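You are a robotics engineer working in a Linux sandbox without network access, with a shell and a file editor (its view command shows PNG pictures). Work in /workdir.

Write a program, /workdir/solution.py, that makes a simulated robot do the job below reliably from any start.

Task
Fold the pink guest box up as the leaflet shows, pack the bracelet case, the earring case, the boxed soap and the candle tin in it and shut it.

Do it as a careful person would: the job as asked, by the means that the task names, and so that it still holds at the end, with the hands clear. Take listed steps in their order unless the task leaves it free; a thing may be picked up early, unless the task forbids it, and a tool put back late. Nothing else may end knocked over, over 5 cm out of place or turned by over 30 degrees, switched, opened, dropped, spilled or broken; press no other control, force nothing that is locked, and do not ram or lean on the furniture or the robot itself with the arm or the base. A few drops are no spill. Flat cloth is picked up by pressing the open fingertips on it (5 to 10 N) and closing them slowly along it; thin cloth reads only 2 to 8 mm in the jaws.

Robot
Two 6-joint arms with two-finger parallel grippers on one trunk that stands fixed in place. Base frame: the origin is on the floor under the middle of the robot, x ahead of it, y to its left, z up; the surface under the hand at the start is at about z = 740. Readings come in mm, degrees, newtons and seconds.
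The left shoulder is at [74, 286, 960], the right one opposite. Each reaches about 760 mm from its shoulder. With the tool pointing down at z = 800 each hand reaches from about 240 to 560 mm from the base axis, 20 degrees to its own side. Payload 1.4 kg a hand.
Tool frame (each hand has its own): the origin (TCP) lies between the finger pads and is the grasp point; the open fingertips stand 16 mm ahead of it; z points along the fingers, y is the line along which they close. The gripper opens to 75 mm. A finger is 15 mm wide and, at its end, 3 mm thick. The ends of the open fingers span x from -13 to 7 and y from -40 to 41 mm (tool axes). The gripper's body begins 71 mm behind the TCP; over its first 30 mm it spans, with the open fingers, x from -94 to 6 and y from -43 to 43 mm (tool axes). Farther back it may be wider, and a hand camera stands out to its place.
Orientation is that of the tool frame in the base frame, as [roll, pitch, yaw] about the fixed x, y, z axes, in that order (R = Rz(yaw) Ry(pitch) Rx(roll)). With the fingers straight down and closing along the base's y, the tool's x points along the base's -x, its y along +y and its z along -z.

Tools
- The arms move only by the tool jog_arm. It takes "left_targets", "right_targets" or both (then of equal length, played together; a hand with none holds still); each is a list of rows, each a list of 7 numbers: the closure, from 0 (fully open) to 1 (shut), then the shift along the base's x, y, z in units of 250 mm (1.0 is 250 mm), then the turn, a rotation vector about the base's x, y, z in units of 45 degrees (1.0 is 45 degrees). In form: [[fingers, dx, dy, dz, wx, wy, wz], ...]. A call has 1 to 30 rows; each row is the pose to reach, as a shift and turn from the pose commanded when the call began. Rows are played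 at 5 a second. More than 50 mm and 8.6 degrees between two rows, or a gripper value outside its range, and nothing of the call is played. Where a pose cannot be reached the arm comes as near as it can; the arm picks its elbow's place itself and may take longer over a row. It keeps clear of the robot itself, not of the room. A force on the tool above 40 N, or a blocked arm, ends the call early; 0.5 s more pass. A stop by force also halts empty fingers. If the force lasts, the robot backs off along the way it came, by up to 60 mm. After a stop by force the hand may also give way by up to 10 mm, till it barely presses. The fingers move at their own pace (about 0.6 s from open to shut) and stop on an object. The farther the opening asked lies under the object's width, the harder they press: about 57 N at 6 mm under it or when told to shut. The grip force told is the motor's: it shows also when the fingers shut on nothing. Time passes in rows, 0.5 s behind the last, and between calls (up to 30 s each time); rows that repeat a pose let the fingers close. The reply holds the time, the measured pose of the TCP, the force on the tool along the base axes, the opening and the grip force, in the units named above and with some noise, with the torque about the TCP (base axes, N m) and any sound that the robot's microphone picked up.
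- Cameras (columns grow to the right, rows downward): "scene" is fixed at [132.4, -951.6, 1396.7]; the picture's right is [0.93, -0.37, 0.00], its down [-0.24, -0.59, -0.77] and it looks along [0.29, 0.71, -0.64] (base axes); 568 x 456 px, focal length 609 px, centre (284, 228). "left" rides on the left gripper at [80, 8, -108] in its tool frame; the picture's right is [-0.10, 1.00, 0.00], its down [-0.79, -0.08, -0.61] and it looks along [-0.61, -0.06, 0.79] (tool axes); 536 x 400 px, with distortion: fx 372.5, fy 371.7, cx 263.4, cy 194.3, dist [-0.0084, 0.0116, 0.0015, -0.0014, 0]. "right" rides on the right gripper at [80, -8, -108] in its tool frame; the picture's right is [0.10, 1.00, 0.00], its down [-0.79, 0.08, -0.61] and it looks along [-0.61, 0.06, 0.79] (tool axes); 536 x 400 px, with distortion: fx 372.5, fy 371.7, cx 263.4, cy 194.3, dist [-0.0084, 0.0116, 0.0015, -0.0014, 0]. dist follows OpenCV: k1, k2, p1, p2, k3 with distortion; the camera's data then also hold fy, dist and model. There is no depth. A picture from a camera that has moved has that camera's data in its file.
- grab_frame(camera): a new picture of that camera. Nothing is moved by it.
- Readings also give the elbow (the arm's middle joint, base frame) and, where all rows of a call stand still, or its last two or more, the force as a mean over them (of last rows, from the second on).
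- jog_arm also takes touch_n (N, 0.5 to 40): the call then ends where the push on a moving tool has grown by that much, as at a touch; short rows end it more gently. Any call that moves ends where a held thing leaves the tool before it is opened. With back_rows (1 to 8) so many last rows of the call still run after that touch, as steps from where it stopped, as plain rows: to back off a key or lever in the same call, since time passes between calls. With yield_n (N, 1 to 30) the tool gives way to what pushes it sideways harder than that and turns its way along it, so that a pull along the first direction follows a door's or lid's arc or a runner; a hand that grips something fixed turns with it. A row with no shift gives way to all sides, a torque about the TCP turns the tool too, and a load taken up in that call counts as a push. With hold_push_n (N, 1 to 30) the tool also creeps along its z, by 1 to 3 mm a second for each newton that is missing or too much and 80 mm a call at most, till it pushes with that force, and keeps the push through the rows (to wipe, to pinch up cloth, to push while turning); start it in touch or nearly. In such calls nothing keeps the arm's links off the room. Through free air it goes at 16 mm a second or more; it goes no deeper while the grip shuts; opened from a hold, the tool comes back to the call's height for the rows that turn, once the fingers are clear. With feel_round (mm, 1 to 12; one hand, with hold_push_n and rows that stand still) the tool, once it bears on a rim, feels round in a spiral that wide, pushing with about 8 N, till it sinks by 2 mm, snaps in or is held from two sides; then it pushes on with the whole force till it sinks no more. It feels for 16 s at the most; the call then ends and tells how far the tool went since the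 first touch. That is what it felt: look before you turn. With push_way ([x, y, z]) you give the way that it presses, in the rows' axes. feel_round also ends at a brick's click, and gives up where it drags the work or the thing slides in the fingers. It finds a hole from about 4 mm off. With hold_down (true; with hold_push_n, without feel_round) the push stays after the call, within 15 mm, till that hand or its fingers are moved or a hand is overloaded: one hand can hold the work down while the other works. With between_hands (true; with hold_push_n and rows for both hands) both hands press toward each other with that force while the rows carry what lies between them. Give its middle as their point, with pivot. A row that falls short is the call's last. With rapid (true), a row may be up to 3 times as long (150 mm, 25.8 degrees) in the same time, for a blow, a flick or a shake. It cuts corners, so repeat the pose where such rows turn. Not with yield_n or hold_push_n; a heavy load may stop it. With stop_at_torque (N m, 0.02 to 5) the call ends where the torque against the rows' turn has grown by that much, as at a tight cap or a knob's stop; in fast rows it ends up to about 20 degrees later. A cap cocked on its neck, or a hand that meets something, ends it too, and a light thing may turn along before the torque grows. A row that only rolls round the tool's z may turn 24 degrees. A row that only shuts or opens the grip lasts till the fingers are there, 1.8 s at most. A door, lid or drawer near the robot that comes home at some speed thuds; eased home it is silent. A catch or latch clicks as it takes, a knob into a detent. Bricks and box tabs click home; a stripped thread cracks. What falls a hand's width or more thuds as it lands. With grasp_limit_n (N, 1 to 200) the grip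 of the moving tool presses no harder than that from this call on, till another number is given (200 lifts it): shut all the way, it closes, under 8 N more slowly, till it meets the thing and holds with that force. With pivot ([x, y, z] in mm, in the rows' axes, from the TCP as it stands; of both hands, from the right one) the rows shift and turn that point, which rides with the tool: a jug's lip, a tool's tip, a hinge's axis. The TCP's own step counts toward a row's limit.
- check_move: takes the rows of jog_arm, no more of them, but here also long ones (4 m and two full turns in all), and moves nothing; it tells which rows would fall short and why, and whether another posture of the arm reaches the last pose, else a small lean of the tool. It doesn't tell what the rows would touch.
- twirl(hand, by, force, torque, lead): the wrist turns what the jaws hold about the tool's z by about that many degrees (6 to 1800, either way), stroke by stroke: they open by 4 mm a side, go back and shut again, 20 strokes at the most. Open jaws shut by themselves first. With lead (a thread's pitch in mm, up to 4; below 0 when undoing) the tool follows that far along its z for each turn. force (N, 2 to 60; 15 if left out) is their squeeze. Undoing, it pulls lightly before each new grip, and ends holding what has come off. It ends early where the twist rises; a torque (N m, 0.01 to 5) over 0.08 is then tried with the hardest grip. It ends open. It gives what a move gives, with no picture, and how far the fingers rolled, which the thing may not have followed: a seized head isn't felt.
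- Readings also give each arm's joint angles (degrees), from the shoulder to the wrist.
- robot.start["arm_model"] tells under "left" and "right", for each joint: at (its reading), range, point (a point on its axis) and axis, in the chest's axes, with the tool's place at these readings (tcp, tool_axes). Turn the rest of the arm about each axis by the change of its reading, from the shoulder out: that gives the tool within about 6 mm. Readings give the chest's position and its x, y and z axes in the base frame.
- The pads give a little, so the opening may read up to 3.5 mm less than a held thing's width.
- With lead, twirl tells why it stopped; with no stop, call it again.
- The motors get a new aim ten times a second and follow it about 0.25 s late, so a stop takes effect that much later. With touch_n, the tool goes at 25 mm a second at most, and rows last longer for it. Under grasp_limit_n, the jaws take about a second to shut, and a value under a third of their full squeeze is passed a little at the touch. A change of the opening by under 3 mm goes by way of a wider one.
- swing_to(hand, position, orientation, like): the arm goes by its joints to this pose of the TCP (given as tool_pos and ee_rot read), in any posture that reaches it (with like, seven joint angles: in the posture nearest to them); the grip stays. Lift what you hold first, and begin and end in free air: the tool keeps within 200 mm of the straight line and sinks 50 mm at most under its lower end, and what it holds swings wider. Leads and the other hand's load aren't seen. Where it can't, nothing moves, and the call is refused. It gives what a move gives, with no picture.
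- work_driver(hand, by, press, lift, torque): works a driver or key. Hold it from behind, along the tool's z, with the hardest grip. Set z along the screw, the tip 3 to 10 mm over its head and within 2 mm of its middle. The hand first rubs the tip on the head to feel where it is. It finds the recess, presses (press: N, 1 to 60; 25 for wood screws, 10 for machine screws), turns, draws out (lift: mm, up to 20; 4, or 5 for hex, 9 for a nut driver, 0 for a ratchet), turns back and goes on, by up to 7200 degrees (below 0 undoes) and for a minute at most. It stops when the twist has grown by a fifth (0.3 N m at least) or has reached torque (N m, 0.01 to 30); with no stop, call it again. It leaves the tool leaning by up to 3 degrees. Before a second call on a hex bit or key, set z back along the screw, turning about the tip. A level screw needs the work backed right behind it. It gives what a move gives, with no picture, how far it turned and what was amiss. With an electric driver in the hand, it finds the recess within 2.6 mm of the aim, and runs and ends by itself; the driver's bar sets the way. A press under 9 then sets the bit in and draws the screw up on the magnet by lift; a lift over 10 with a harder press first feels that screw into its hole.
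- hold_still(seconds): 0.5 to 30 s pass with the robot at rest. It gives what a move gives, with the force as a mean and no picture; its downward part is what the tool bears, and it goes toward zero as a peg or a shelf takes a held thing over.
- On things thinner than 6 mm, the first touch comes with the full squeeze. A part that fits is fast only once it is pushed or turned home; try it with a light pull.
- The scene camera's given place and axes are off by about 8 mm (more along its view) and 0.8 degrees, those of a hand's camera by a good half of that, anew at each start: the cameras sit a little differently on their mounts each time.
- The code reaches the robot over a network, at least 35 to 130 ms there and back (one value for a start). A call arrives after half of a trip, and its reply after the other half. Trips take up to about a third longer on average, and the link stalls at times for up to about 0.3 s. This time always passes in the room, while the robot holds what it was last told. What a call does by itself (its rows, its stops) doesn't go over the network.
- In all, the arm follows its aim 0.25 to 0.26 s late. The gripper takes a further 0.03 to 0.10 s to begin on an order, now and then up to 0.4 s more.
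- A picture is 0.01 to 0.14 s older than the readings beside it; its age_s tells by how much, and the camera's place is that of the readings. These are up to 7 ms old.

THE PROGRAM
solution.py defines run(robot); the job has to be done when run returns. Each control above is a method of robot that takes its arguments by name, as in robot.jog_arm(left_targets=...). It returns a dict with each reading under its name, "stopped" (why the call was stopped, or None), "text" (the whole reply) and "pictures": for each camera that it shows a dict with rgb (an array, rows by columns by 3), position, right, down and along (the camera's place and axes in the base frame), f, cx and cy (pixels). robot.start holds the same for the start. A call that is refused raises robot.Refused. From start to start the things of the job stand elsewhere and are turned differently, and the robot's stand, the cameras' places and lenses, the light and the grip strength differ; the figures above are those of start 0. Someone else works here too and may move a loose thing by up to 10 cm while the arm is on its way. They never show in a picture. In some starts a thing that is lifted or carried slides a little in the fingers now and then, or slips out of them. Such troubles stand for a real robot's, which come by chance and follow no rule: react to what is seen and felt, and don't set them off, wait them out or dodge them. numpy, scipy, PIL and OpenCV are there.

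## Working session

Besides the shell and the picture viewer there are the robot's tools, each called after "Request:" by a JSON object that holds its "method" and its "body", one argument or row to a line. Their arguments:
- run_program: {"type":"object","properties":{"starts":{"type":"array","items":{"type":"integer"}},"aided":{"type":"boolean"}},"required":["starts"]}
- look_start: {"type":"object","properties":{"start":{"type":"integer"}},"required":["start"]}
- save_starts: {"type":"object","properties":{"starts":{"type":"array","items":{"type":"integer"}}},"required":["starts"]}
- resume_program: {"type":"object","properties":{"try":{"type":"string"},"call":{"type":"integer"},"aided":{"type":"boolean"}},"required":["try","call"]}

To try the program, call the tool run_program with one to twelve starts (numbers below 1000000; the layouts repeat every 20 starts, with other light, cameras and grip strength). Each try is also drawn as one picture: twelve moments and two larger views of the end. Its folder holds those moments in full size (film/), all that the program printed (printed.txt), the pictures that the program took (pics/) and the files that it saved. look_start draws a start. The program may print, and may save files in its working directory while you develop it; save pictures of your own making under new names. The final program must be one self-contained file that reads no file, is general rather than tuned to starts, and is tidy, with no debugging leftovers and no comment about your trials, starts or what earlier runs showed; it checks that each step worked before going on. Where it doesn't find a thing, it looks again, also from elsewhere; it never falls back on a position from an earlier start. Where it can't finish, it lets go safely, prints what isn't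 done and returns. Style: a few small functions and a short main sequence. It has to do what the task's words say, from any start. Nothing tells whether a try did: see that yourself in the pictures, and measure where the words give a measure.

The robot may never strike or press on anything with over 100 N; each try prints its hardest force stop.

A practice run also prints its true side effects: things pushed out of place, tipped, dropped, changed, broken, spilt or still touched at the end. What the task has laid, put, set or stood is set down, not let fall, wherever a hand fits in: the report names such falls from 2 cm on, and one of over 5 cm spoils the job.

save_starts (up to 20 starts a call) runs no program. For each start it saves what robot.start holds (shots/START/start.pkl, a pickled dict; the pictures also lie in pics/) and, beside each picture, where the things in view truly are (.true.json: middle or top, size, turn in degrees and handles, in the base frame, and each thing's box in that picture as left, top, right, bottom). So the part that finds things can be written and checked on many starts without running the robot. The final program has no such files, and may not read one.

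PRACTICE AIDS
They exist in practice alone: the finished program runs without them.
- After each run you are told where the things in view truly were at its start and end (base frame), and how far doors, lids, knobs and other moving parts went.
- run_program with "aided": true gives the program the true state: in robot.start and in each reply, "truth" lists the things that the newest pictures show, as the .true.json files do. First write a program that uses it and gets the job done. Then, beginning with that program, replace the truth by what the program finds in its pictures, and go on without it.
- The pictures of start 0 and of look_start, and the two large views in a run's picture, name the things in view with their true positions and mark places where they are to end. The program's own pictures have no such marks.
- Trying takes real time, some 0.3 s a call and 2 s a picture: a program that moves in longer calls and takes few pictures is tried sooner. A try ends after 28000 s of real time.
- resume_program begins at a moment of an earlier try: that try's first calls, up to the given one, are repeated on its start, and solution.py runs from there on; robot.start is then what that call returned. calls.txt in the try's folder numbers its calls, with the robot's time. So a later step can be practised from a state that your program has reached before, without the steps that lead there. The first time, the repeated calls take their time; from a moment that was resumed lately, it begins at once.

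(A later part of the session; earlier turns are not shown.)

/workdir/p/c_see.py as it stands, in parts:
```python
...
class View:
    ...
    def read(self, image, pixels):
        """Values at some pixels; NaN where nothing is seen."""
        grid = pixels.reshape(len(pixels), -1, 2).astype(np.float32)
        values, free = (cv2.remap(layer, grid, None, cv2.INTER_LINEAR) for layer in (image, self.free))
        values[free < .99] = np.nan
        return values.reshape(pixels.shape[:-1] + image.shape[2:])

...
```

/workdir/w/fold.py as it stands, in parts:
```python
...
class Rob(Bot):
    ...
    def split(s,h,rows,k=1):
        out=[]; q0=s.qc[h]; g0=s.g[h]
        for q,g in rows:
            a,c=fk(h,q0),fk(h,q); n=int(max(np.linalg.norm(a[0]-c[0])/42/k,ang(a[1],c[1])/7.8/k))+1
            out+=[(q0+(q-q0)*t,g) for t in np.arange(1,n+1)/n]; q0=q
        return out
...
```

View /workdir/w/a.png

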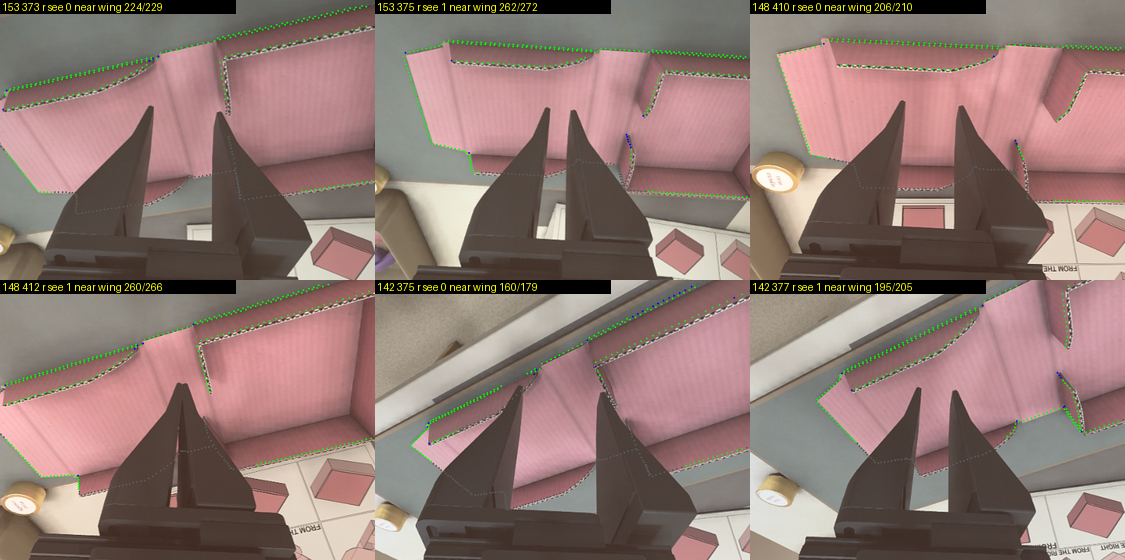

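```bash
cd /workdir; for d in runs/046_* runs/053_* runs/058_*; do grep -m1 -A1 " rolled " $d/log.txt | python3 -c "
import sys,re
L=sys.stdin.read().split('\n')
if len(L)>1:
    v=[list(map(float,m.split())) for m in re.findall(r'\[(.*?)\]',L[0])]
    print('$d'[5:8],'$d'[-3:],round(v[1][0]-v[0][0]),round(v[1][1]-v[0][1]),v[1][2],re.search(r'w \d+ g \d+',L[0])[0],re.search(r'F=.*I=\d+',L[0])[0],'STOP' if 'left the' in L[1] else '')"; done | column -c 200; f() { sed -n "/$2/,/$3/p" runs/058_start$1/log.txt | head -$4 | cut -c1-135; echo; }; f 144 "KEPT fold_sides" "KEPT fold_back" 24 | tail -16;  f 144 "KEPT fold_wings" "KEPT raise" 8; f 144 "KEPT pack_all" RETRY 10
```

```text
   home [2.2 1.9 0. ] [-2.6 -0.2 -0.8]
205 down [97. 51.] -2   | l [118. 480.  -3.] off [-2. -1. -3.] w 44 g 31 f [0. 1. 4.]
    fit earring  [118. 480.  -0.] 0.77 1.23 err [ 3.3  0.8 -1.2] -0 tilt 2/0
215 see [67. 51.] -0.1 q0.75 err [-0.6  1.2] 0.5 Sf=92/91 Sn=90/91 own 0.75/0.69
220 see [69. 51.] -0.2 q0.81 err [0.9 1.9] 0.5 Sf=92/91 Sn=91/91 Ebf=-38/-39 Ebn=-36/-35 own 0.81/0.82
   ear 38 128
224 at [68. 49.] -1  Sf=91 | r [186. -68.  37.] off [1. 2. 3.] w 46 g 0 f [-4. -0.  2.]
225 pinch [68. 49.] -1  Sf=89 | r [181. -70.  35.] off [ 0. -0.  1.] w 2 g 23 f [7. 2. 1.]
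226 top [68. 49.] -1  Sf=90 Ebf=158 | r [137.   3.  35.] off [-3.  1.  1.] w 2 g 23 f [0. 1. 1.]
   ear 29 -62
230 at [68. 49.] -1  Sn=82 | r [-53. -69.  46.] off [-6.  1. 12.] w 45 g 0 f [-4. -4. 18.]
   closing 25 1.9
   closing 10 0.1
233 pinch [68. 49.] -1  Ebn=-18 | r [-34. -79.  42.] off [-35.  -5.   8.] w 6 g 17 f [-1. -3. 12.]
   ! 234 ['stopped in row 7 (right hand): the held thing left the tool; the commanded pose is now the measured one']

KEPT fold_wings_and_flap 512 1194.7 cpu 252
517 up [ 99. 141.] -8 11 B=11 L=57 Wn=84 P=70 | r [  9.  24. 159.] off [-10. -16.   5.] w 3 g 14 f [-1. -5. -0.]
519 rest [102.  98.] -1  B=-2 L=18 Wn=90 | r [ 15. -72. 123.] off [-2.  1.  0.] w 30 g 0 f [-2. -1. -2.]
524 see [100. 100.] -0.6 q0.67 err [-2.6  2.6] 0.0 B=-3/-2 L=22/18 own 0.67/0.95
KEPT raise_lid 524 1229.5 cpu 256

KEPT pack_all 581 1331.8 cpu 263
585 see [100. 103.] -0.7 q0.68 err [-2.   4.9] -0.0 B=-3/0 L=23/18 own 0.68/0.84
590 up [102.  98.] -1  Ebn=95 Ebf=93 L=95 | r [100. -20. 126.] off [ 1. -8. 21.] w 0 g 32 f [  0. -10.   9.]
591 over [105. 150.] 1  B=10 | r [106.  36. 113.] off [  6. -46.  20.] w 0 g 31 f [ -3. -24.  20.]
592 guide [103. 112.] -1  Ebn=135 Ebf=168 L=120 Wn=141 Wf=104 | l [104. 168.  73.] off [  3. -12.   8.] w 0 g 41 f [-2.  0. -1.]
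593 tuck [103. 112.] -1  Ebn=137 Ebf=172 I=93 L=124 Wn=155 | r [101.  85.  76.] off [  0. -15.   5.] w 0 g 32 f [-1. -8. 17.]
595 lid [103. 112.] -1   | r [100.  87.  74.] off [  0. -14.  18.] w 0 g 32 f [ -2. -11.  26.]
596 shut [103. 113.] -1  T=88 L=122 | l [ 96. 186.  33.] off [ -5.  16. -23.] w 0 g 40 f [ 2. -1.  6.]
604 see [103. 116.] -0.5 q0.63 err [-1.3  2. ] 0.1 B=-3/15 L=91/72 own 0.63/0.49
RETRY Failed('the lid did not stay shut') ['attempt', 'shut_lid']
bash: column: command not found
Traceback (most recent call last):
  File "<string>", line 6, in <module>
    print('runs/046_start102'[5:8],'runs/046_start102'[-3:],round(v[1][0]-v[0][0]),round(v[1][1]-v[0][1]),v[1][2],re.search(r'w \d+ g \d+',L[0])[0],re.search(r'F=.*I=\d+',L[0])[0],'STOP' if 'left the' in L[1] else '')
                                                                                                                  ~~~~~~~~~~~~~~~~~~~~~~~~~~~~~~^^^
TypeError: 'NoneType' object is not subscriptable
Traceback (most recent call last):
  File "<string>", line 6, in <module>
    print('runs/046_start105'[5:8],'runs/046_start105'[-3:],round(v[1][0]-v[0][0]),round(v[1][1]-v[0][1]),v[1][2],re.search(r'w \d+ g \d+',L[0])[0],re.search(r'F=.*I=\d+',L[0])[0],'STOP' if 'left the' in L[1] else '')
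                                                                                                                  ~~~~~~~~~~~~~~~~~~~~~~~~~~~~~~^^^
TypeError: 'NoneType' object is not subscriptable
Traceback (most recent call last):
  File "<string>", line 6, in <module>
    print('runs/046_start108'[5:8],'runs/046_start108'[-3:],round(v[1][0]-v[0][0]),round(v[1][1]-v[0][1]),v[1][2],re.search(r'w \d+ g \d+',L[0])[0],re.search(r'F=.*I=\d+',L[0])[0],'STOP' if 'left the' in L[1] else '')
                                                                                                                  ~~~~~~~~~~~~~~~~~~~~~~~~~~~~~~^^^
TypeError: 'NoneType' object is not subscriptable
Traceback (most recent call last):
  File "<string>", line 6, in <module>
    print('runs/046_start110'[5:8],'runs/046_start110'[-3:],round(v[1][0]-v[0][0]),round(v[1][1]-v[0][1]),v[1][2],re.search(r'w \d+ g \d+',L[0])[0],re.search(r'F=.*I=\d+',L[0])[0],'STOP' if 'left the' in L[1] else '')
                                                                                                                  ~~~~~~~~~~~~~~~~~~~~~~~~~~~~~~^^^
TypeError: 'NoneType' object is not subscriptable
Traceback (most recent call last):
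  File "<string>", line 6, in <module>
    print('runs/046_start119'[5:8],'runs/046_start119'[-3:],round(v[1][0]-v[0][0]),round(v[1][1]-v[0][1]),v[1][2],re.search(r'w \d+ g \d+',L[0])[0],re.search(r'F=.*I=\d+',L[0])[0],'STOP' if 'left the' in L[1] else '')
                                                                                                                  ~~~~~~~~~~~~~~~~~~~~~~~~~~~~~~^^^
TypeError: 'NoneType' object is not subscriptable
Exception ignored on flushing sys.stdout:
BrokenPipeError: [Errno 32] Broken pipe
Exception ignored on flushing sys.stdout:
BrokenPipeError: [Errno 32] Broken pipe
Exception ignored on flushing sys.stdout:
BrokenPipeError: [Errno 32] Broken pipe
Exception ignored on flushing sys.stdout:
BrokenPipeError: [Errno 32] Broken pipe
Exception ignored on flushing sys.stdout:
BrokenPipeError: [Errno 32] Broken pipe
Exception ignored on flushing sys.stdout:
BrokenPipeError: [Errno 32] Broken pipe
Exception ignored on flushing sys.stdout:
BrokenPipeError: [Errno 32] Broken pipe
Exception ignored on flushing sys.stdout:
BrokenPipeError: [Errno 32] Broken pipe
Exception ignored on flushing sys.stdout:
BrokenPipeError: [Errno 32] Broken pipe
Exception ignored on flushing sys.stdout:
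BrokenPipeError: [Errno 32] Broken pipe
Exception ignored on flushing sys.stdout:
BrokenPipeError: [Errno 32] Broken pipe
Exception ignored on flushing sys.stdout:
BrokenPipeError: [Errno 32] Broken pipe
Exception ignored on flushing sys.stdout:
BrokenPipeError: [Errno 32] Broken pipe
Exception ignored on flushing sys.stdout:
BrokenPipeError: [Errno 32] Broken pipe
Exception ignored on flushing sys.stdout:
BrokenPipeError: [Errno 32] Broken pipe
Exception ignored on flushing sys.stdout:
BrokenPipeError: [Errno 32] Broken pipe
```

```bash
cd /workdir; wc -l p/*.py; cat p/a_geom.py p/b_arm.py
```

```text
  197 p/a_geom.py
  411 p/b_arm.py
  435 p/c_see.py
  122 p/c_see2.py
  145 p/d_pack.py
  427 p/e_fold.py
  103 p/f_main.py
 1840 total
"""Folds the pink guest box, packs it and shuts it.

Places are in mm, angles in degrees.  The world frame is that of the flat blank as first
seen: origin on top of the middle of its floor, y toward the front wall, x away from the robot.
"""
import re
from collections import namedtuple
from contextlib import suppress
from functools import cached_property
from itertools import count, product

import cv2
import numpy as np
from scipy import ndimage
from scipy.spatial.transform import Rotation

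X, Y, Z = np.eye(3)
NONE = np.zeros(3)


class Failed(Exception):
    """A step could not be done."""


class HeldUp(Failed):
    """A move ended early."""


class NoRoom(Failed):
    """The hands cannot get at something where it is."""


# ---------------------------------------------------------------- geometry

def vec(*values):
    return np.array(values, float)


def norm(v):
    return float(np.linalg.norm(v))


def sin(a):
    return np.sin(np.radians(a))


def cos(a):
    return np.cos(np.radians(a))


def atan2(y, x):
    return np.degrees(np.arctan2(y, x))


def turn(v):
    """Rotation matrix of a rotation vector in degrees."""
    return cv2.Rodrigues(np.radians(np.asarray(v, float)))[0]


def turn_of(R):
    return np.degrees(Rotation.from_matrix(R).as_rotvec())


def down(yaw=0., tilt=0., toward=0.):
    """Tool pointing down, its camera on the side opposite to yaw, its tip leading by tilt toward an azimuth."""
    return turn(vec(sin(toward), -cos(toward), 0) * tilt) @ turn(Z * yaw) @ np.diag([-1., 1, -1])


# ---------------------------------------------------------------- the blank

def mirrored(half):
    return half + [(-x, y) for x, y in half[::-1]]


def flat_panels():
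    """name: (parent, point on its crease, direction away from the parent, outline) in the flat blank."""
    panels = {
        'floor': (None, (0, 0), (0, 1), mirrored([(86.5, -91.6), (86.5, 91.6)])),
        'front': ('floor', (0, 91.6), (0, 1), mirrored([(86.5, 91.6), (86.5, 144.6)])),
        'ridge': ('front', (0, 144.6), (0, 1), mirrored([(84, 144.6), (84, 151.3)])),
        'inner': ('ridge', (0, 151.3), (0, 1), mirrored([(84, 151.3), (81, 202.4), (63, 202.4), (61, 205.4),
                                                         (31, 205.4), (29, 202.4)])),
        'back': ('floor', (0, -91.6), (0, -1), mirrored([(86.5, -144.8), (86.5, -91.6)])),
        'lid': ('back', (0, -144.8), (0, -1), mirrored([(82.2, -318), (82.2, -144.8)])),
        'flap': ('lid', (0, -318), (0, -1), mirrored([(66, -364.2), (78, -318)]))}
    wing = [(82.2, -149.5), (82.2, -312.5), (127.8, -294.4), (127.8, -198), (115.5, -176.4), (99.8, -157.4)]
    ear = [(89.5, 88), (138, 88), (138, 128), (128, 148.2), (89.5, 148.2)]
    for where, s in (('far', 1), ('near', -1)):
        side = where + ' side'
        panels[side] = ('floor', (s * 86.5, 0), (s, 0),
                        [(s * 86.5, -88), (s * 139.9, -88), (s * 139.9, 88), (s * 86.5, 88)][::s])
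        panels[where + ' wing'] = ('lid', (s * 82.2, -245), (s, 0), [(s * x, y) for x, y in wing][::s])
        for end, e in (('front', 1), ('back', -1)):
            panels[f'{where} {end} ear'] = (side, (s * 114, e * 88), (0, e), [(s * x, e * y) for x, y in ear][::s * e])
    return {name: (parent, vec(*at, 0), vec(*out, 0), np.array([(*p, 0.) for p in outline]))
            for name, (parent, at, out, outline) in panels.items()}


PANELS = flat_panels()
CARD = 3.


def family(name):
    """A panel and all that hang on it."""
    return [name] + [member for child in PANELS if PANELS[child][0] == name for member in family(child)]


class Box:
    """Where the blank lies and how far each crease is bent."""

    def __init__(self):
        self.at = np.zeros(3)
        self.yaw = 0.
        self.bend = dict.fromkeys(PANELS, 0.)

    def state(self, names):
        return vec(*self.at[:2], self.yaw, *(self.bend[name] for name in names))

    def varied(self, state, names):
        """The box at another place and yaw, and with other bends of the named creases."""
        box = Box()
        box.at, box.yaw, box.bend = vec(*state[:2], 0), state[2], {**self.bend, **dict(zip(names, state[3:]))}
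        return box

    def way(self, *v):
        return turn(Z * self.yaw) @ vec(*v)

    def place(self, *p):
        return self.at + self.way(*p)

    def frames(self, **bends):
        """name: (R, t) that carry each panel from the flat blank to the world."""
        bend, frames = {**self.bend, **bends}, {None: (turn(Z * self.yaw), self.at)}
        for name, (parent, at, out, _) in PANELS.items():
            R, t = frames[parent]
            fold, hinge = turn(vec(out[1], -out[0], 0) * bend[name]), at - Z * CARD / 2
            frames[name] = R @ fold, t + R @ (hinge - fold @ hinge)
        return frames

    def point(self, name, *p, **bends):
        """Where a point of the flat blank has come to."""
        R, t = self.frames(**bends)[name]
        return R @ vec(*p) + t

    def rims(self, names=PANELS, **bends):
        """Points along the edges of some panels."""
        frames, points = self.frames(**bends), []
        for name in names:
            (R, t), outline = frames[name], PANELS[name][3]
            for a, b in zip(outline, np.roll(outline, -1, 0)):
                points.append(np.linspace(a, b, int(norm(b - a) / 10) + 2) @ R.T + t)
        return np.vstack(points)


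class Item:
    """One of the things to pack: its middle, and its axes along its length, width and height."""

    def __init__(self, name, size, tint, place):
        self.name, self.size, self.tint, self.place = name, vec(*size), tint, place
        self.at, self.R = None, np.eye(3)
        self.seat = None  # its middle and axes in the hand that holds it
        self.missed = []  # orientations of the hand in which it could not be picked up
        self.round = 'tin' in name
        self.period = 1 if self.round else 90 if size[0] == size[1] else 180  # it looks the same when turned by this

    def outline(self, step=8):
        """Points round the item at half its height, in its own axes."""
        if self.round:
            return np.array([(cos(a), sin(a), 0) for a in np.arange(0, 360, 2.25 * step)]) * self.size / 2
        corners = np.array([(1, 1, 0), (-1, 1, 0), (-1, -1, 0), (1, -1, 0)]) * self.size / 2
        return np.vstack([np.linspace(a, b, int(norm(b - a) / step) + 1, endpoint=False)
                          for a, b in zip(corners, np.roll(corners, -1, 0))])

    def rim(self):
        """Points on its top."""
        if self.at is None:
            return np.zeros((0, 3))
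        return np.vstack([self.outline() * k + Z * self.size[2] / 2 for k in (1, .5)]) @ self.R.T + self.at


def things_to_pack():
    """The items: their sizes, their shares of red and of blue against the card's, and their places in the box."""
    return [Item('bracelet case', (115, 40, 22), (-.22, -.14), (0, 2)),
            Item('earring case', (46, 46, 26), (-.24, .07), (-36, -49)),
            Item('boxed soap', (65, 42, 22), (-.33, -.13), (0, 49)),
            Item('candle tin', (54, 54, 26), (-.16, -.3), (32, -52))]


def distance(a, b):
    """Least distance between two sets of points, seen from above."""
    return np.linalg.norm(a[:, None, :2] - b[:, :2], axis=2).min(initial=999)


def heading(R):
    return atan2(R[1, 0], R[0, 0])


# ---------------------------------------------------------------- the arms

LOWEST, HIGHEST = vec(-148, -88, 2, -88, 2, -118), vec(173, 118, 175, 88, 178, 118)
STIFFNESS = vec(1.35, 1.35, 1.35, .2, .2, .2)  # N m per degree
LASH = vec(.155, .03, .03, .07, .04, .04)  # how far a joint trails its reading
TIP = vec(0, 0, 15.5)
OPEN = 75.
BOARD = 752.  # about how high the blank lies
# Errors of an arm's readings: base shift and turn, joint offsets, camera shift and turn, sag per N m.
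USUAL_ERRORS = np.r_[np.zeros(18), 0, .03, .03, .4, .65, 0]
ERROR_SPREAD = vec(25, 25, 8, 1.2, 1.2, 4, .5, 2, 2, 3, 3, 3, 5, 5, 5, .45, .45, .45, .001, .05, .1, .3, .2, .001)
# Balls that cover an arm: link, centre, radius, and 1 for a pair on the fingers, 2 for a fixed pair.
BALLS = [(6, 5, 4, 13, 1, 1), (6, -5, 17, -13, 1, 1), (6, 2, 21, -45, 6, 1), (6, -24, 14, -34, 1, 1),
         (6, -69, 15, -47, 4, 1), (6, -23, 21, -67, 3, 1), (6, 1, 32, -76, 4, 2), (6, -83, 35, -83, 5, 2),
         (6, -40, 37, -86, 5, 2), (6, -42, 0, -135, 24, 0), (6, -45, 0, -152, 30, 0), (6, 90, 0, -118, 8, 0),
         (6, 35, 0, -111, 8, 0), (4, -60, 0, 0, 35, 0), (4, 0, 0, -5, 32, 0), (3, 8, 0, 8, 43, 0),
         (2, 0, 0, 0, 45, 0)] + [(2, -60, 0, z, 34, 0) for z in (50, 100, 150, 200)]
BALLS = np.array([(link, x, y * s, z, r, s * (pair == 1)) for link, x, y, z, r, pair in BALLS
                  for s in ((1, -1) if pair else (1,))], float)
RADII = BALLS[:, 4]
TRUNK = np.array(list(product(np.linspace(-60, 163, 8), range(-420, 421, 30), (784, 864))))
BASKET = np.array(list(product((180, 205, 240), range(-740, -390, 12), (68,))))  # beyond the right end of the board

# What a hand is to do: the place midway between its fingertips, its orientation and opening, the force
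# that it exerts and where along the closing line, and in how many rows it gets there (0: by the distance).
Aim = namedtuple('Aim', 'p R width force lever rows', defaults=(OPEN, NONE, 0., 0))


class Arm:
    """Kinematics of one arm, with the errors of its readings as calibrated."""

    def __init__(self, name):
        self.name, self.sign = name, 1. if name == 'right' else -1.
        s = self.sign
        self.axes = np.array([Z * s, Y, Y, Y, X * s, Z * s])
        self.pivots = np.array([[60, 0, 960], [80, 0, 960], [80, 0, 1224], [20, 0, 1469], [20, 0, 1543],
                                [20, 0, 1578], [64, 0, 1709.3]]) - Y * 300 * s
        self.mount = vec(80, -8 * s, -108), turn(-Z * 5.57 * s) @ turn(-Y * 37.58) @ turn(Z * 90)
        self.base = np.eye(3), BOARD * Z
        self.errors = USUAL_ERRORS
        self.travel = np.zeros(6)
        self.q = self.aim = self.card = None

    def links(self, q):
        """Orientation and origin of each link, the tool last, in the base frame."""
        R, t, Rs, ts = np.eye(3), NONE, [], []
        for axis, pivot, angle in zip(self.axes, self.pivots, q - vec(0, 0, 0, 0, 90, 0)):
            ts.append(R @ pivot + t)
            R = R @ turn(axis * angle)
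            t = ts[-1] - R @ pivot
            Rs.append(R)
        return np.array(Rs + [R]), np.array(ts + [R @ self.pivots[6] + t])

    def pose(self, q):
        Rs, ts = self.links(q)
        return ts[6], Rs[6]

    def angles(self, p, R):
        """Joint angles for a pose of the TCP in the base frame, and the reach that is left."""
        x, y, z = p - R @ vec(44, 0, 166.3) - self.pivots[0]
        M = turn(-Z * atan2(y, x)) @ R
        pitch = atan2(M[0, 2], M[2, 2]) % 360
        r, z = np.hypot(x, y) - 20 - 74 * sin(pitch), z - 74 * cos(pitch)
        elbow = np.degrees(np.arccos(np.clip((r * r + z * z - 264 ** 2 - 252.24 ** 2) / (2 * 264 * 252.24), -1, 1)))
        shoulder = atan2(r, z) - atan2(252.24 * sin(elbow), 264 + 252.24 * cos(elbow))
        q = vec(self.sign * atan2(y, x), shoulder, elbow + 13.76, pitch - shoulder - elbow - 13.76,
                90 - self.sign * np.degrees(np.arcsin(np.clip(M[1, 2], -1, 1))), self.sign * atan2(M[1, 0], M[1, 1]))
        return q, 512 - np.hypot(r, z)

    def torques(self, q, loads):
        """Joint torques of forces, given as (last joint that bears it, place, force)."""
        Rs, ts = self.links(q)
        axes, torques = np.einsum('kij,kj->ki', Rs[:6], self.axes), np.zeros(6)
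        for last, place, force in loads(Rs, ts):
            torques[:last + 1] += (np.cross(force, axes) * (place - ts[:6])).sum(1)[:last + 1] / 1000
        return torques

    def weight(self, q):
        return self.torques(q, lambda Rs, ts: [
            (1, (ts[1] + ts[2]) / 2, -12.75 * Z), (2, (ts[2] + ts[3]) / 2, -9.81 * Z), (3, ts[3], -3.92 * Z),
            (4, ts[4], -3.92 * Z), (5, ts[6] + Rs[6] @ vec(-44, 0, -100), -7.85 * Z)])

    def to_world(self, errors=None):
        e = self.errors if errors is None else errors
        R = turn(e[3:6]) @ self.base[0].T
        return R, e[:3] - R @ self.base[1]

    def tool(self, q, travel=0., errors=None, weight=None):
        """Where the tool truly is in the world at these readings."""
        e = self.errors if errors is None else errors
        p, R = self.pose(q + e[6:12] + e[18:] * (self.weight(q) if weight is None else weight) - LASH * travel)
        B, t = self.to_world(e)
        return B @ p + t, B @ R

    def camera(self, q, travel, errors=None, weight=None):
        e = self.errors if errors is None else errors
        p, R = self.tool(q, travel, e, weight)
        return p + R @ (self.mount[0] + e[12:15]), R @ turn(e[15:18]) @ self.mount[1]

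    def solve(self, aim):
        """True joint angles at an aim, those to command for it, and the room left to the arm's limits."""
        B, t = self.to_world()
        true, reach = self.angles(B.T @ (aim.p - aim.R @ TIP - t), B.T @ aim.R)
        q = true - self.errors[6:12]
        q = q - self.errors[18:] * self.weight(q)
        if aim.force.any():
            point = TIP + Y * aim.lever
            q = q + self.torques(true, lambda Rs, ts: [(5, ts[6] + Rs[6] @ point, B.T @ aim.force)]) / STIFFNESS
        return true, q, min(3 * reach, 3 * min((q - LOWEST).min(), (HIGHEST - q).min(), q[2] - 22))

    def balls(self, q, width):
        Rs, ts = self.links(q)
        link = BALLS[:, 0].astype(int)
        return np.einsum('kij,kj->ki', Rs[link], BALLS[:, 1:4] + BALLS[:, 5:] * Y * width / 2) + ts[link]

    def room(self, pairs):
        """How far the balls of the arm, as it lies and as commanded, are from the robot, the leaflet and the table."""
        B, t = self.to_world()
        trunk = np.hypot(np.maximum(pairs[..., 0] - 155, 0), np.maximum(abs(pairs[..., 2] - 823) - 39, 0))
        shoulder = np.hypot(pairs[..., 0] - 70, pairs[..., 1] + 300 * self.sign)
        x, y, z = np.moveaxis(pairs[..., 0, :, :] @ B.T + t, -1, 0)
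        leaflet = np.maximum((235 - x) * cos(20) + z * sin(20), y - 170)
        return min((trunk - RADII).min() - 12, (shoulder - RADII)[..., BALLS[:, 0] == 6].min() - 85,
                   (leaflet - RADII).min() - 8, (z - RADII)[..., BALLS[:, 5] == 0].min() - 8)

    def survey(self, aims, things=None):
        """The room that the arm has by itself through these aims, and its balls as it lies and as commanded."""
        room, balls = 99., []
        for aim in aims:
            true, q, slack = self.solve(aim)
            if slack < 0:
                return slack - 100, None
            pair = np.array([self.balls(true, aim.width), self.balls(q, aim.width)])
            room = min(room, slack + 5, self.room(pair))
            if things is not None:
                room = min(room, hand_gap(aim, things) + 5)
            balls.append(pair)
        return room, np.array(balls)


def hand_gap(aim, points):
    """Least distance from the fingers, the gripper's body and the camera to some points."""
    x, y, z = ((points - aim.p) @ aim.R + TIP).T
    up, out = 15.5 - z, abs(y) - aim.width / 2
    finger = np.max([-up, x - 7, (-x - 6 - .93 * up) * .73, -out, out - np.maximum(2 + .16 * up, .37 * up - 1.2),
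                     up - 87], 0)
    body = np.max([z + 71, -z - 230, x - 6, -94 - x, abs(y) - 45], 0)
    camera = np.max([z + 88, -z - 145, x - 105, -x, abs(y) - 32], 0)
    return min(finger.min(), body.min(), camera.min())


def arm_gap(a, b):
    """Least distance between two arms, each given by its balls at several aims."""
    gaps = np.linalg.norm(a[:, None, :, :, None] - b[None, :, :, None], axis=-1) - RADII[:, None] - RADII
    return gaps.min() - 14


def between(a, b, t):
    return Aim(a.p + (b.p - a.p) * t, turn(turn_of(b.R @ a.R.T) * t) @ a.R, a.width + (b.width - a.width) * t,
               a.force + (b.force - a.force) * t, a.lever + (b.lever - a.lever) * t)


def raised(aim, height):
    return aim._replace(p=vec(*aim.p[:2], max(aim.p[2], height)), force=NONE, rows=0)


class Robot:
    """Moves the two arms by aims in the world frame."""

    def __init__(self, link):
        self.link, self.reading = link, link.start
        self.left, self.right = Arm('left'), Arm('right')
        self.box = Box()
        self.items = things_to_pack()
        self.clicks, self.holder, self.dice = 0, None, np.random.default_rng(1)
        self.in_work = []  # the creases that a mishap would leave in doubt
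        for arm in (self.left, self.right):
            self.settle(arm)

    def other(self, arm):
        return self.left if arm is self.right else self.right

    def nearer(self, place):
        """The arm on whose side a place lies."""
        return self.left if place[1] > self.box.at[1] - 30 else self.right

    def width(self, arm):
        return self.reading[arm.name + '_width']

    def joints(self, arm):
        R = Rotation.from_euler('xyz', self.reading[arm.name + '_ee_rot'], degrees=True).as_matrix()
        return arm.angles(vec(*self.reading[arm.name + '_tool_pos']), R)[0]

    def now(self, arm):
        p, R = arm.tool(self.joints(arm), arm.travel)
        return Aim(p + R @ TIP, R, min(OPEN, self.width(arm)))

    def settle(self, arm):
        """Takes the measured pose as the commanded one."""
        arm.q, arm.aim = self.joints(arm), self.now(arm)

    def heed(self, reading):
        """Takes a reply in, and raises HeldUp if the robot was stopped."""
        self.reading = reading
        self.clicks += reading['text'].count('click')
        if reading['stopped']:
            for arm in (self.left, self.right):
                self.settle(arm)
            raise HeldUp(reading['stopped'])

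    def play(self, arm, rows, **options):
        """Plays rows of (joint angles, opening), cut to the length that the robot takes."""
        steps, q, longest = [], arm.q, 2.8 if options.get('rapid') else 1
        for goal, width in rows:
            for n in count(1):
                way = [q + (goal - q) * k / n for k in range(n + 1)]
                poses = [arm.pose(q) for q in way]
                if all(max(norm(p1 - p0) / 44, norm(turn_of(R1 @ R0.T)) / 8.1) < longest
                       for (p0, R0), (p1, R1) in zip(poses, poses[1:])):
                    break
            steps += [(q, width) for q in way[1:]]
            q = goal
        for first in range(0, len(steps), 30):
            (p0, R0), targets = arm.pose(arm.q), []
            for q, width in steps[first:first + 30]:
                p, R = arm.pose(q)
                targets.append([float(np.clip(1 - width / OPEN, 0, 1)), *((p - p0) / 250).tolist(),
                                *(turn_of(R @ R0.T) / 45).tolist()])
                arm.travel, arm.q = np.clip(arm.travel + (q - arm.q) / .4, -1, 1), q
            self.heed(self.link.jog_arm(**{arm.name + '_targets': targets}, **options))
            short = re.search(r'out of reach\D*(\d+)', self.reading['text'])
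            if short:
                arm.q, arm.aim = steps[:first + int(short[1])][-1][0], self.now(arm)
                raise HeldUp(f'the {arm.name} arm fell short')

    def trace(self, arm, start, aims, pace=14):
        """Rows along straight lines through the aims."""
        rows, least = [], min(-8, arm.solve(start)[2] - 5)
        for aim in aims:
            n = aim.rows or int(max(norm(aim.p - start.p) / pace, norm(turn_of(aim.R @ start.R.T)) / 7.5,
                                    norm(aim.force - start.force) / 6) + 1)
            for k in range(1, n + 1):
                step = between(start, aim, k / n)
                _, q, slack = arm.solve(step)
                if slack < least:
                    raise NoRoom(f'the {arm.name} arm does not reach')
                rows.append((q, step.width))
            start = aim
        return rows

    def move(self, arm, *aims, pace=14, **options):
        rows = self.trace(arm, arm.aim, aims, pace)
        arm.aim = aims[-1]._replace(rows=0)
        self.play(arm, rows, **options)

    def shut(self, arm, force, *aims):
        """Shuts the jaws with a limited force, moving through the aims or else at rest."""
        rows = self.trace(arm, arm.aim, aims or [arm.aim._replace(rows=3)])
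        arm.aim = (aims[-1] if aims else arm.aim)._replace(width=0., rows=0)
        self.play(arm, [(q, 0.) for q, _ in rows], grasp_limit_n=force)
        for _ in range(5):
            if self.reading[arm.name + '_finger_force'] < .6 * min(force, 40):
                note('   closing', round(self.width(arm)), self.reading[arm.name + '_finger_force'])
                self.wait(.5)

    def swing(self, arm, aim):
        """Goes to an aim in free air by an absolute command, so that the commanded pose is known exactly."""
        q = arm.solve(aim)[1]
        p, R = arm.pose(q)
        try:
            self.heed(self.link.swing_to(hand=arm.name, position=p.tolist(), like=np.insert(q, 2, 0).tolist(),
                                         orientation=Rotation.from_matrix(R).as_euler('xyz', degrees=True).tolist()))
        except self.link.Refused:
            raise HeldUp(f'the {arm.name} arm could not swing') from None
        arm.q, arm.aim = q, aim._replace(width=arm.aim.width, rows=0)

    def home_in(self, arm):
        """Shifts the command until the hand stands at its aim; gives the shift."""
        aim, shift = arm.aim, NONE
        for _ in range(3):
            miss = (aim.p - self.now(arm).p) * (1, 1, 0)
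            if norm(miss) < 1.2:
                break
            shift = shift + miss
            self.move(arm, aim._replace(p=aim.p + shift, rows=2))
        note('   home', shift, aim.p - self.now(arm).p)
        return shift

    def wait(self, seconds):
        self.heed(self.link.hold_still(seconds=seconds))

    def free(self):
        """Lets go of the box, lifts both hands clear and makes their commanded poses known again."""
        for arm in sorted((self.left, self.right), key=lambda arm: norm(arm.aim.force)):
            width = 0. if arm is self.holder else min(OPEN, self.width(arm) + 14)
            for _ in range(3):
                loose = arm.aim._replace(width=width, force=NONE, rows=4)
                with suppress(Failed):
                    self.move(arm, loose, self.highest(arm, loose, self.clearance(loose.p, loose.p)))
                    self.swing(arm, arm.aim)
                    break
                with suppress(Failed):
                    self.swing(arm, self.now(arm)._replace(p=self.now(arm).p + vec(10, 0, 10)))

    def lying(self, arm):
        """The balls of an arm as it stands."""
        return np.array([[arm.balls(arm.solve(arm.aim)[0], arm.aim.width), arm.balls(arm.q, arm.aim.width)]])

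    def in_world(self, arm):
        """The balls of an arm in the world."""
        B, t = arm.to_world()
        return self.lying(arm)[0, 0] @ B.T + t

    def fly(self, arm, aim, over=None):
        """Up, across by the joints and down to the aim; round the other arm if that is in the way."""
        if arm.solve(aim)[2] < -8:
            raise NoRoom(f'the {arm.name} arm does not reach')
        over = self.clearance(arm.aim.p, aim.p) if over is None else over
        start, end = self.highest(arm, arm.aim, over), self.highest(arm, aim, over)
        best = None
        for ahead, aside in ((0, 0), (40, 0), (0, 60), (40, 60), (0, 120), (80, 0)):
            detour = [a._replace(p=a.p + vec(ahead, -aside * arm.sign, 0)) for a in (start, end) if ahead or aside]
            _, qs, slacks = zip(*map(arm.solve, [start, *detour, end]))
            way = np.array([[arm.balls(a + (b - a) * t, max(aim.width, arm.aim.width))] * 2
                            for a, b in zip(qs, qs[1:]) for t in np.linspace(0, 1, 9)])
            room = min(arm_gap(way, self.lying(self.other(arm))), arm.room(way), *slacks[1:-1])
            if best is None or room > best[0] + 3:
                best = room, qs
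            if room > 0:
                break
        loose = [arm.aim._replace(force=NONE)] if arm.aim.force.any() else []
        rows = self.trace(arm, arm.aim, loose + [start], 28) if start.p[2] > arm.aim.p[2] + 1 or loose else []
        rows += [(q, aim.width) for q in best[1][1:]]
        if end.p[2] > aim.p[2] + 1:
            rows += rows[-1:] + self.trace(arm, end, [aim._replace(rows=0)], 22)
        arm.aim = aim._replace(rows=0)
        try:
            self.play(arm, rows)
        except HeldUp:
            if self.reading['stopped']:
                raise
            self.swing(arm, end)
            self.move(arm, aim._replace(rows=0))

    def clearance(self, a, b):
        """The height at which a hand passes over all that lies between two places."""
        points = self.things()
        near = np.linalg.norm(points[:, None, :2] - np.linspace(a, b, 9)[:, :2], axis=2).min(1) < 110
        return points[near, 2].max(initial=30) + 36

    @staticmethod
    def highest(arm, aim, height):
        """The aim raised to a height, or as near to it as the arm reaches."""
        while arm.solve(raised(aim, height))[2] < 0 and height > aim.p[2]:
            height -= 8
        return raised(aim, height)

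    def in_base(self, arm):
        """Where the box is for an arm."""
        handy = vec(380, -60 * arm.sign, 800)
        return handy + (self.box.at - arm.tool(arm.angles(handy, down())[0])[0]) @ arm.to_world()[0]

    def rest(self, arm, aside=250):
        """The aim at which a hand waits beside the box."""
        (B, t), (x, y, _) = arm.to_world(), self.in_base(arm)
        place = B @ vec(np.clip(x - 60, 290, 380), y - aside * arm.sign, 0) + t
        return Aim(vec(*place[:2], max(130, self.things()[:, 2].max() + 35)), B @ down(), arm.aim.width)

    def park(self, arm):
        rest = self.rest(arm)
        if norm(rest.p - arm.aim.p) > 30 or norm(turn_of(rest.R @ arm.aim.R.T)) > 10:
            self.fly(arm, rest)

    def park_both(self, first):
        for arm in (first, self.other(first)):
            self.park(arm)

    def things(self, box=True, but=None):
        """Points that a hand has to keep off."""
        rims = self.box.rims()
        return np.vstack([BASKET, rims[(rims[:, 2] > 22) & box]] + [item.rim() for item in self.items if item is not but])

    def choose(self, plans, things=None, holds=None, least=-8, enough=18):
        """Of plans, given as (arm, aims), the one that leaves most room; with holds, also the other hand's aim.

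        Without holds, the other hand steps aside if it has to."""
        best, others, near = (-np.inf, None, None, None), {}, self.things()
        for rank, (arm, aims) in enumerate(plans):
            if best[0] > enough - .01 * rank:
                break
            other = self.other(arm)
            samples = aims[::len(aims) // 9 + 1] + [aims[-1], max(aims, key=lambda aim: norm(aim.force))] * (len(aims) > 8)
            room, balls = arm.survey(samples, things)
            if arm not in others and room > -50:
                ways = holds(other) if holds else [self.rest(other, d) for d in (250, 330, 420) if not other.aim.force.any()]
                others[arm] = [(99., self.lying(other), None)] * (not holds) + [(*other.survey([a], near), a) for a in ways]
            for place, (own, other_balls, hold) in enumerate(others.get(arm, ())):
                cost = .01 * (rank + place) + 3 * (place > 0 and not holds)
                if min(room, own, enough) - cost > max(best[0], -50):
                    score = min(room, own, arm_gap(balls, other_balls), enough) - cost
                    if score > best[0]:
                        best = score, arm, aims, hold
        room, arm, aims, hold = best
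        roomy(arm, room, enough)
        if room < least:
            raise NoRoom('the hands have no room')
        if hold and not holds:
            self.fly(self.other(arm), hold)
        return arm, aims, hold
```

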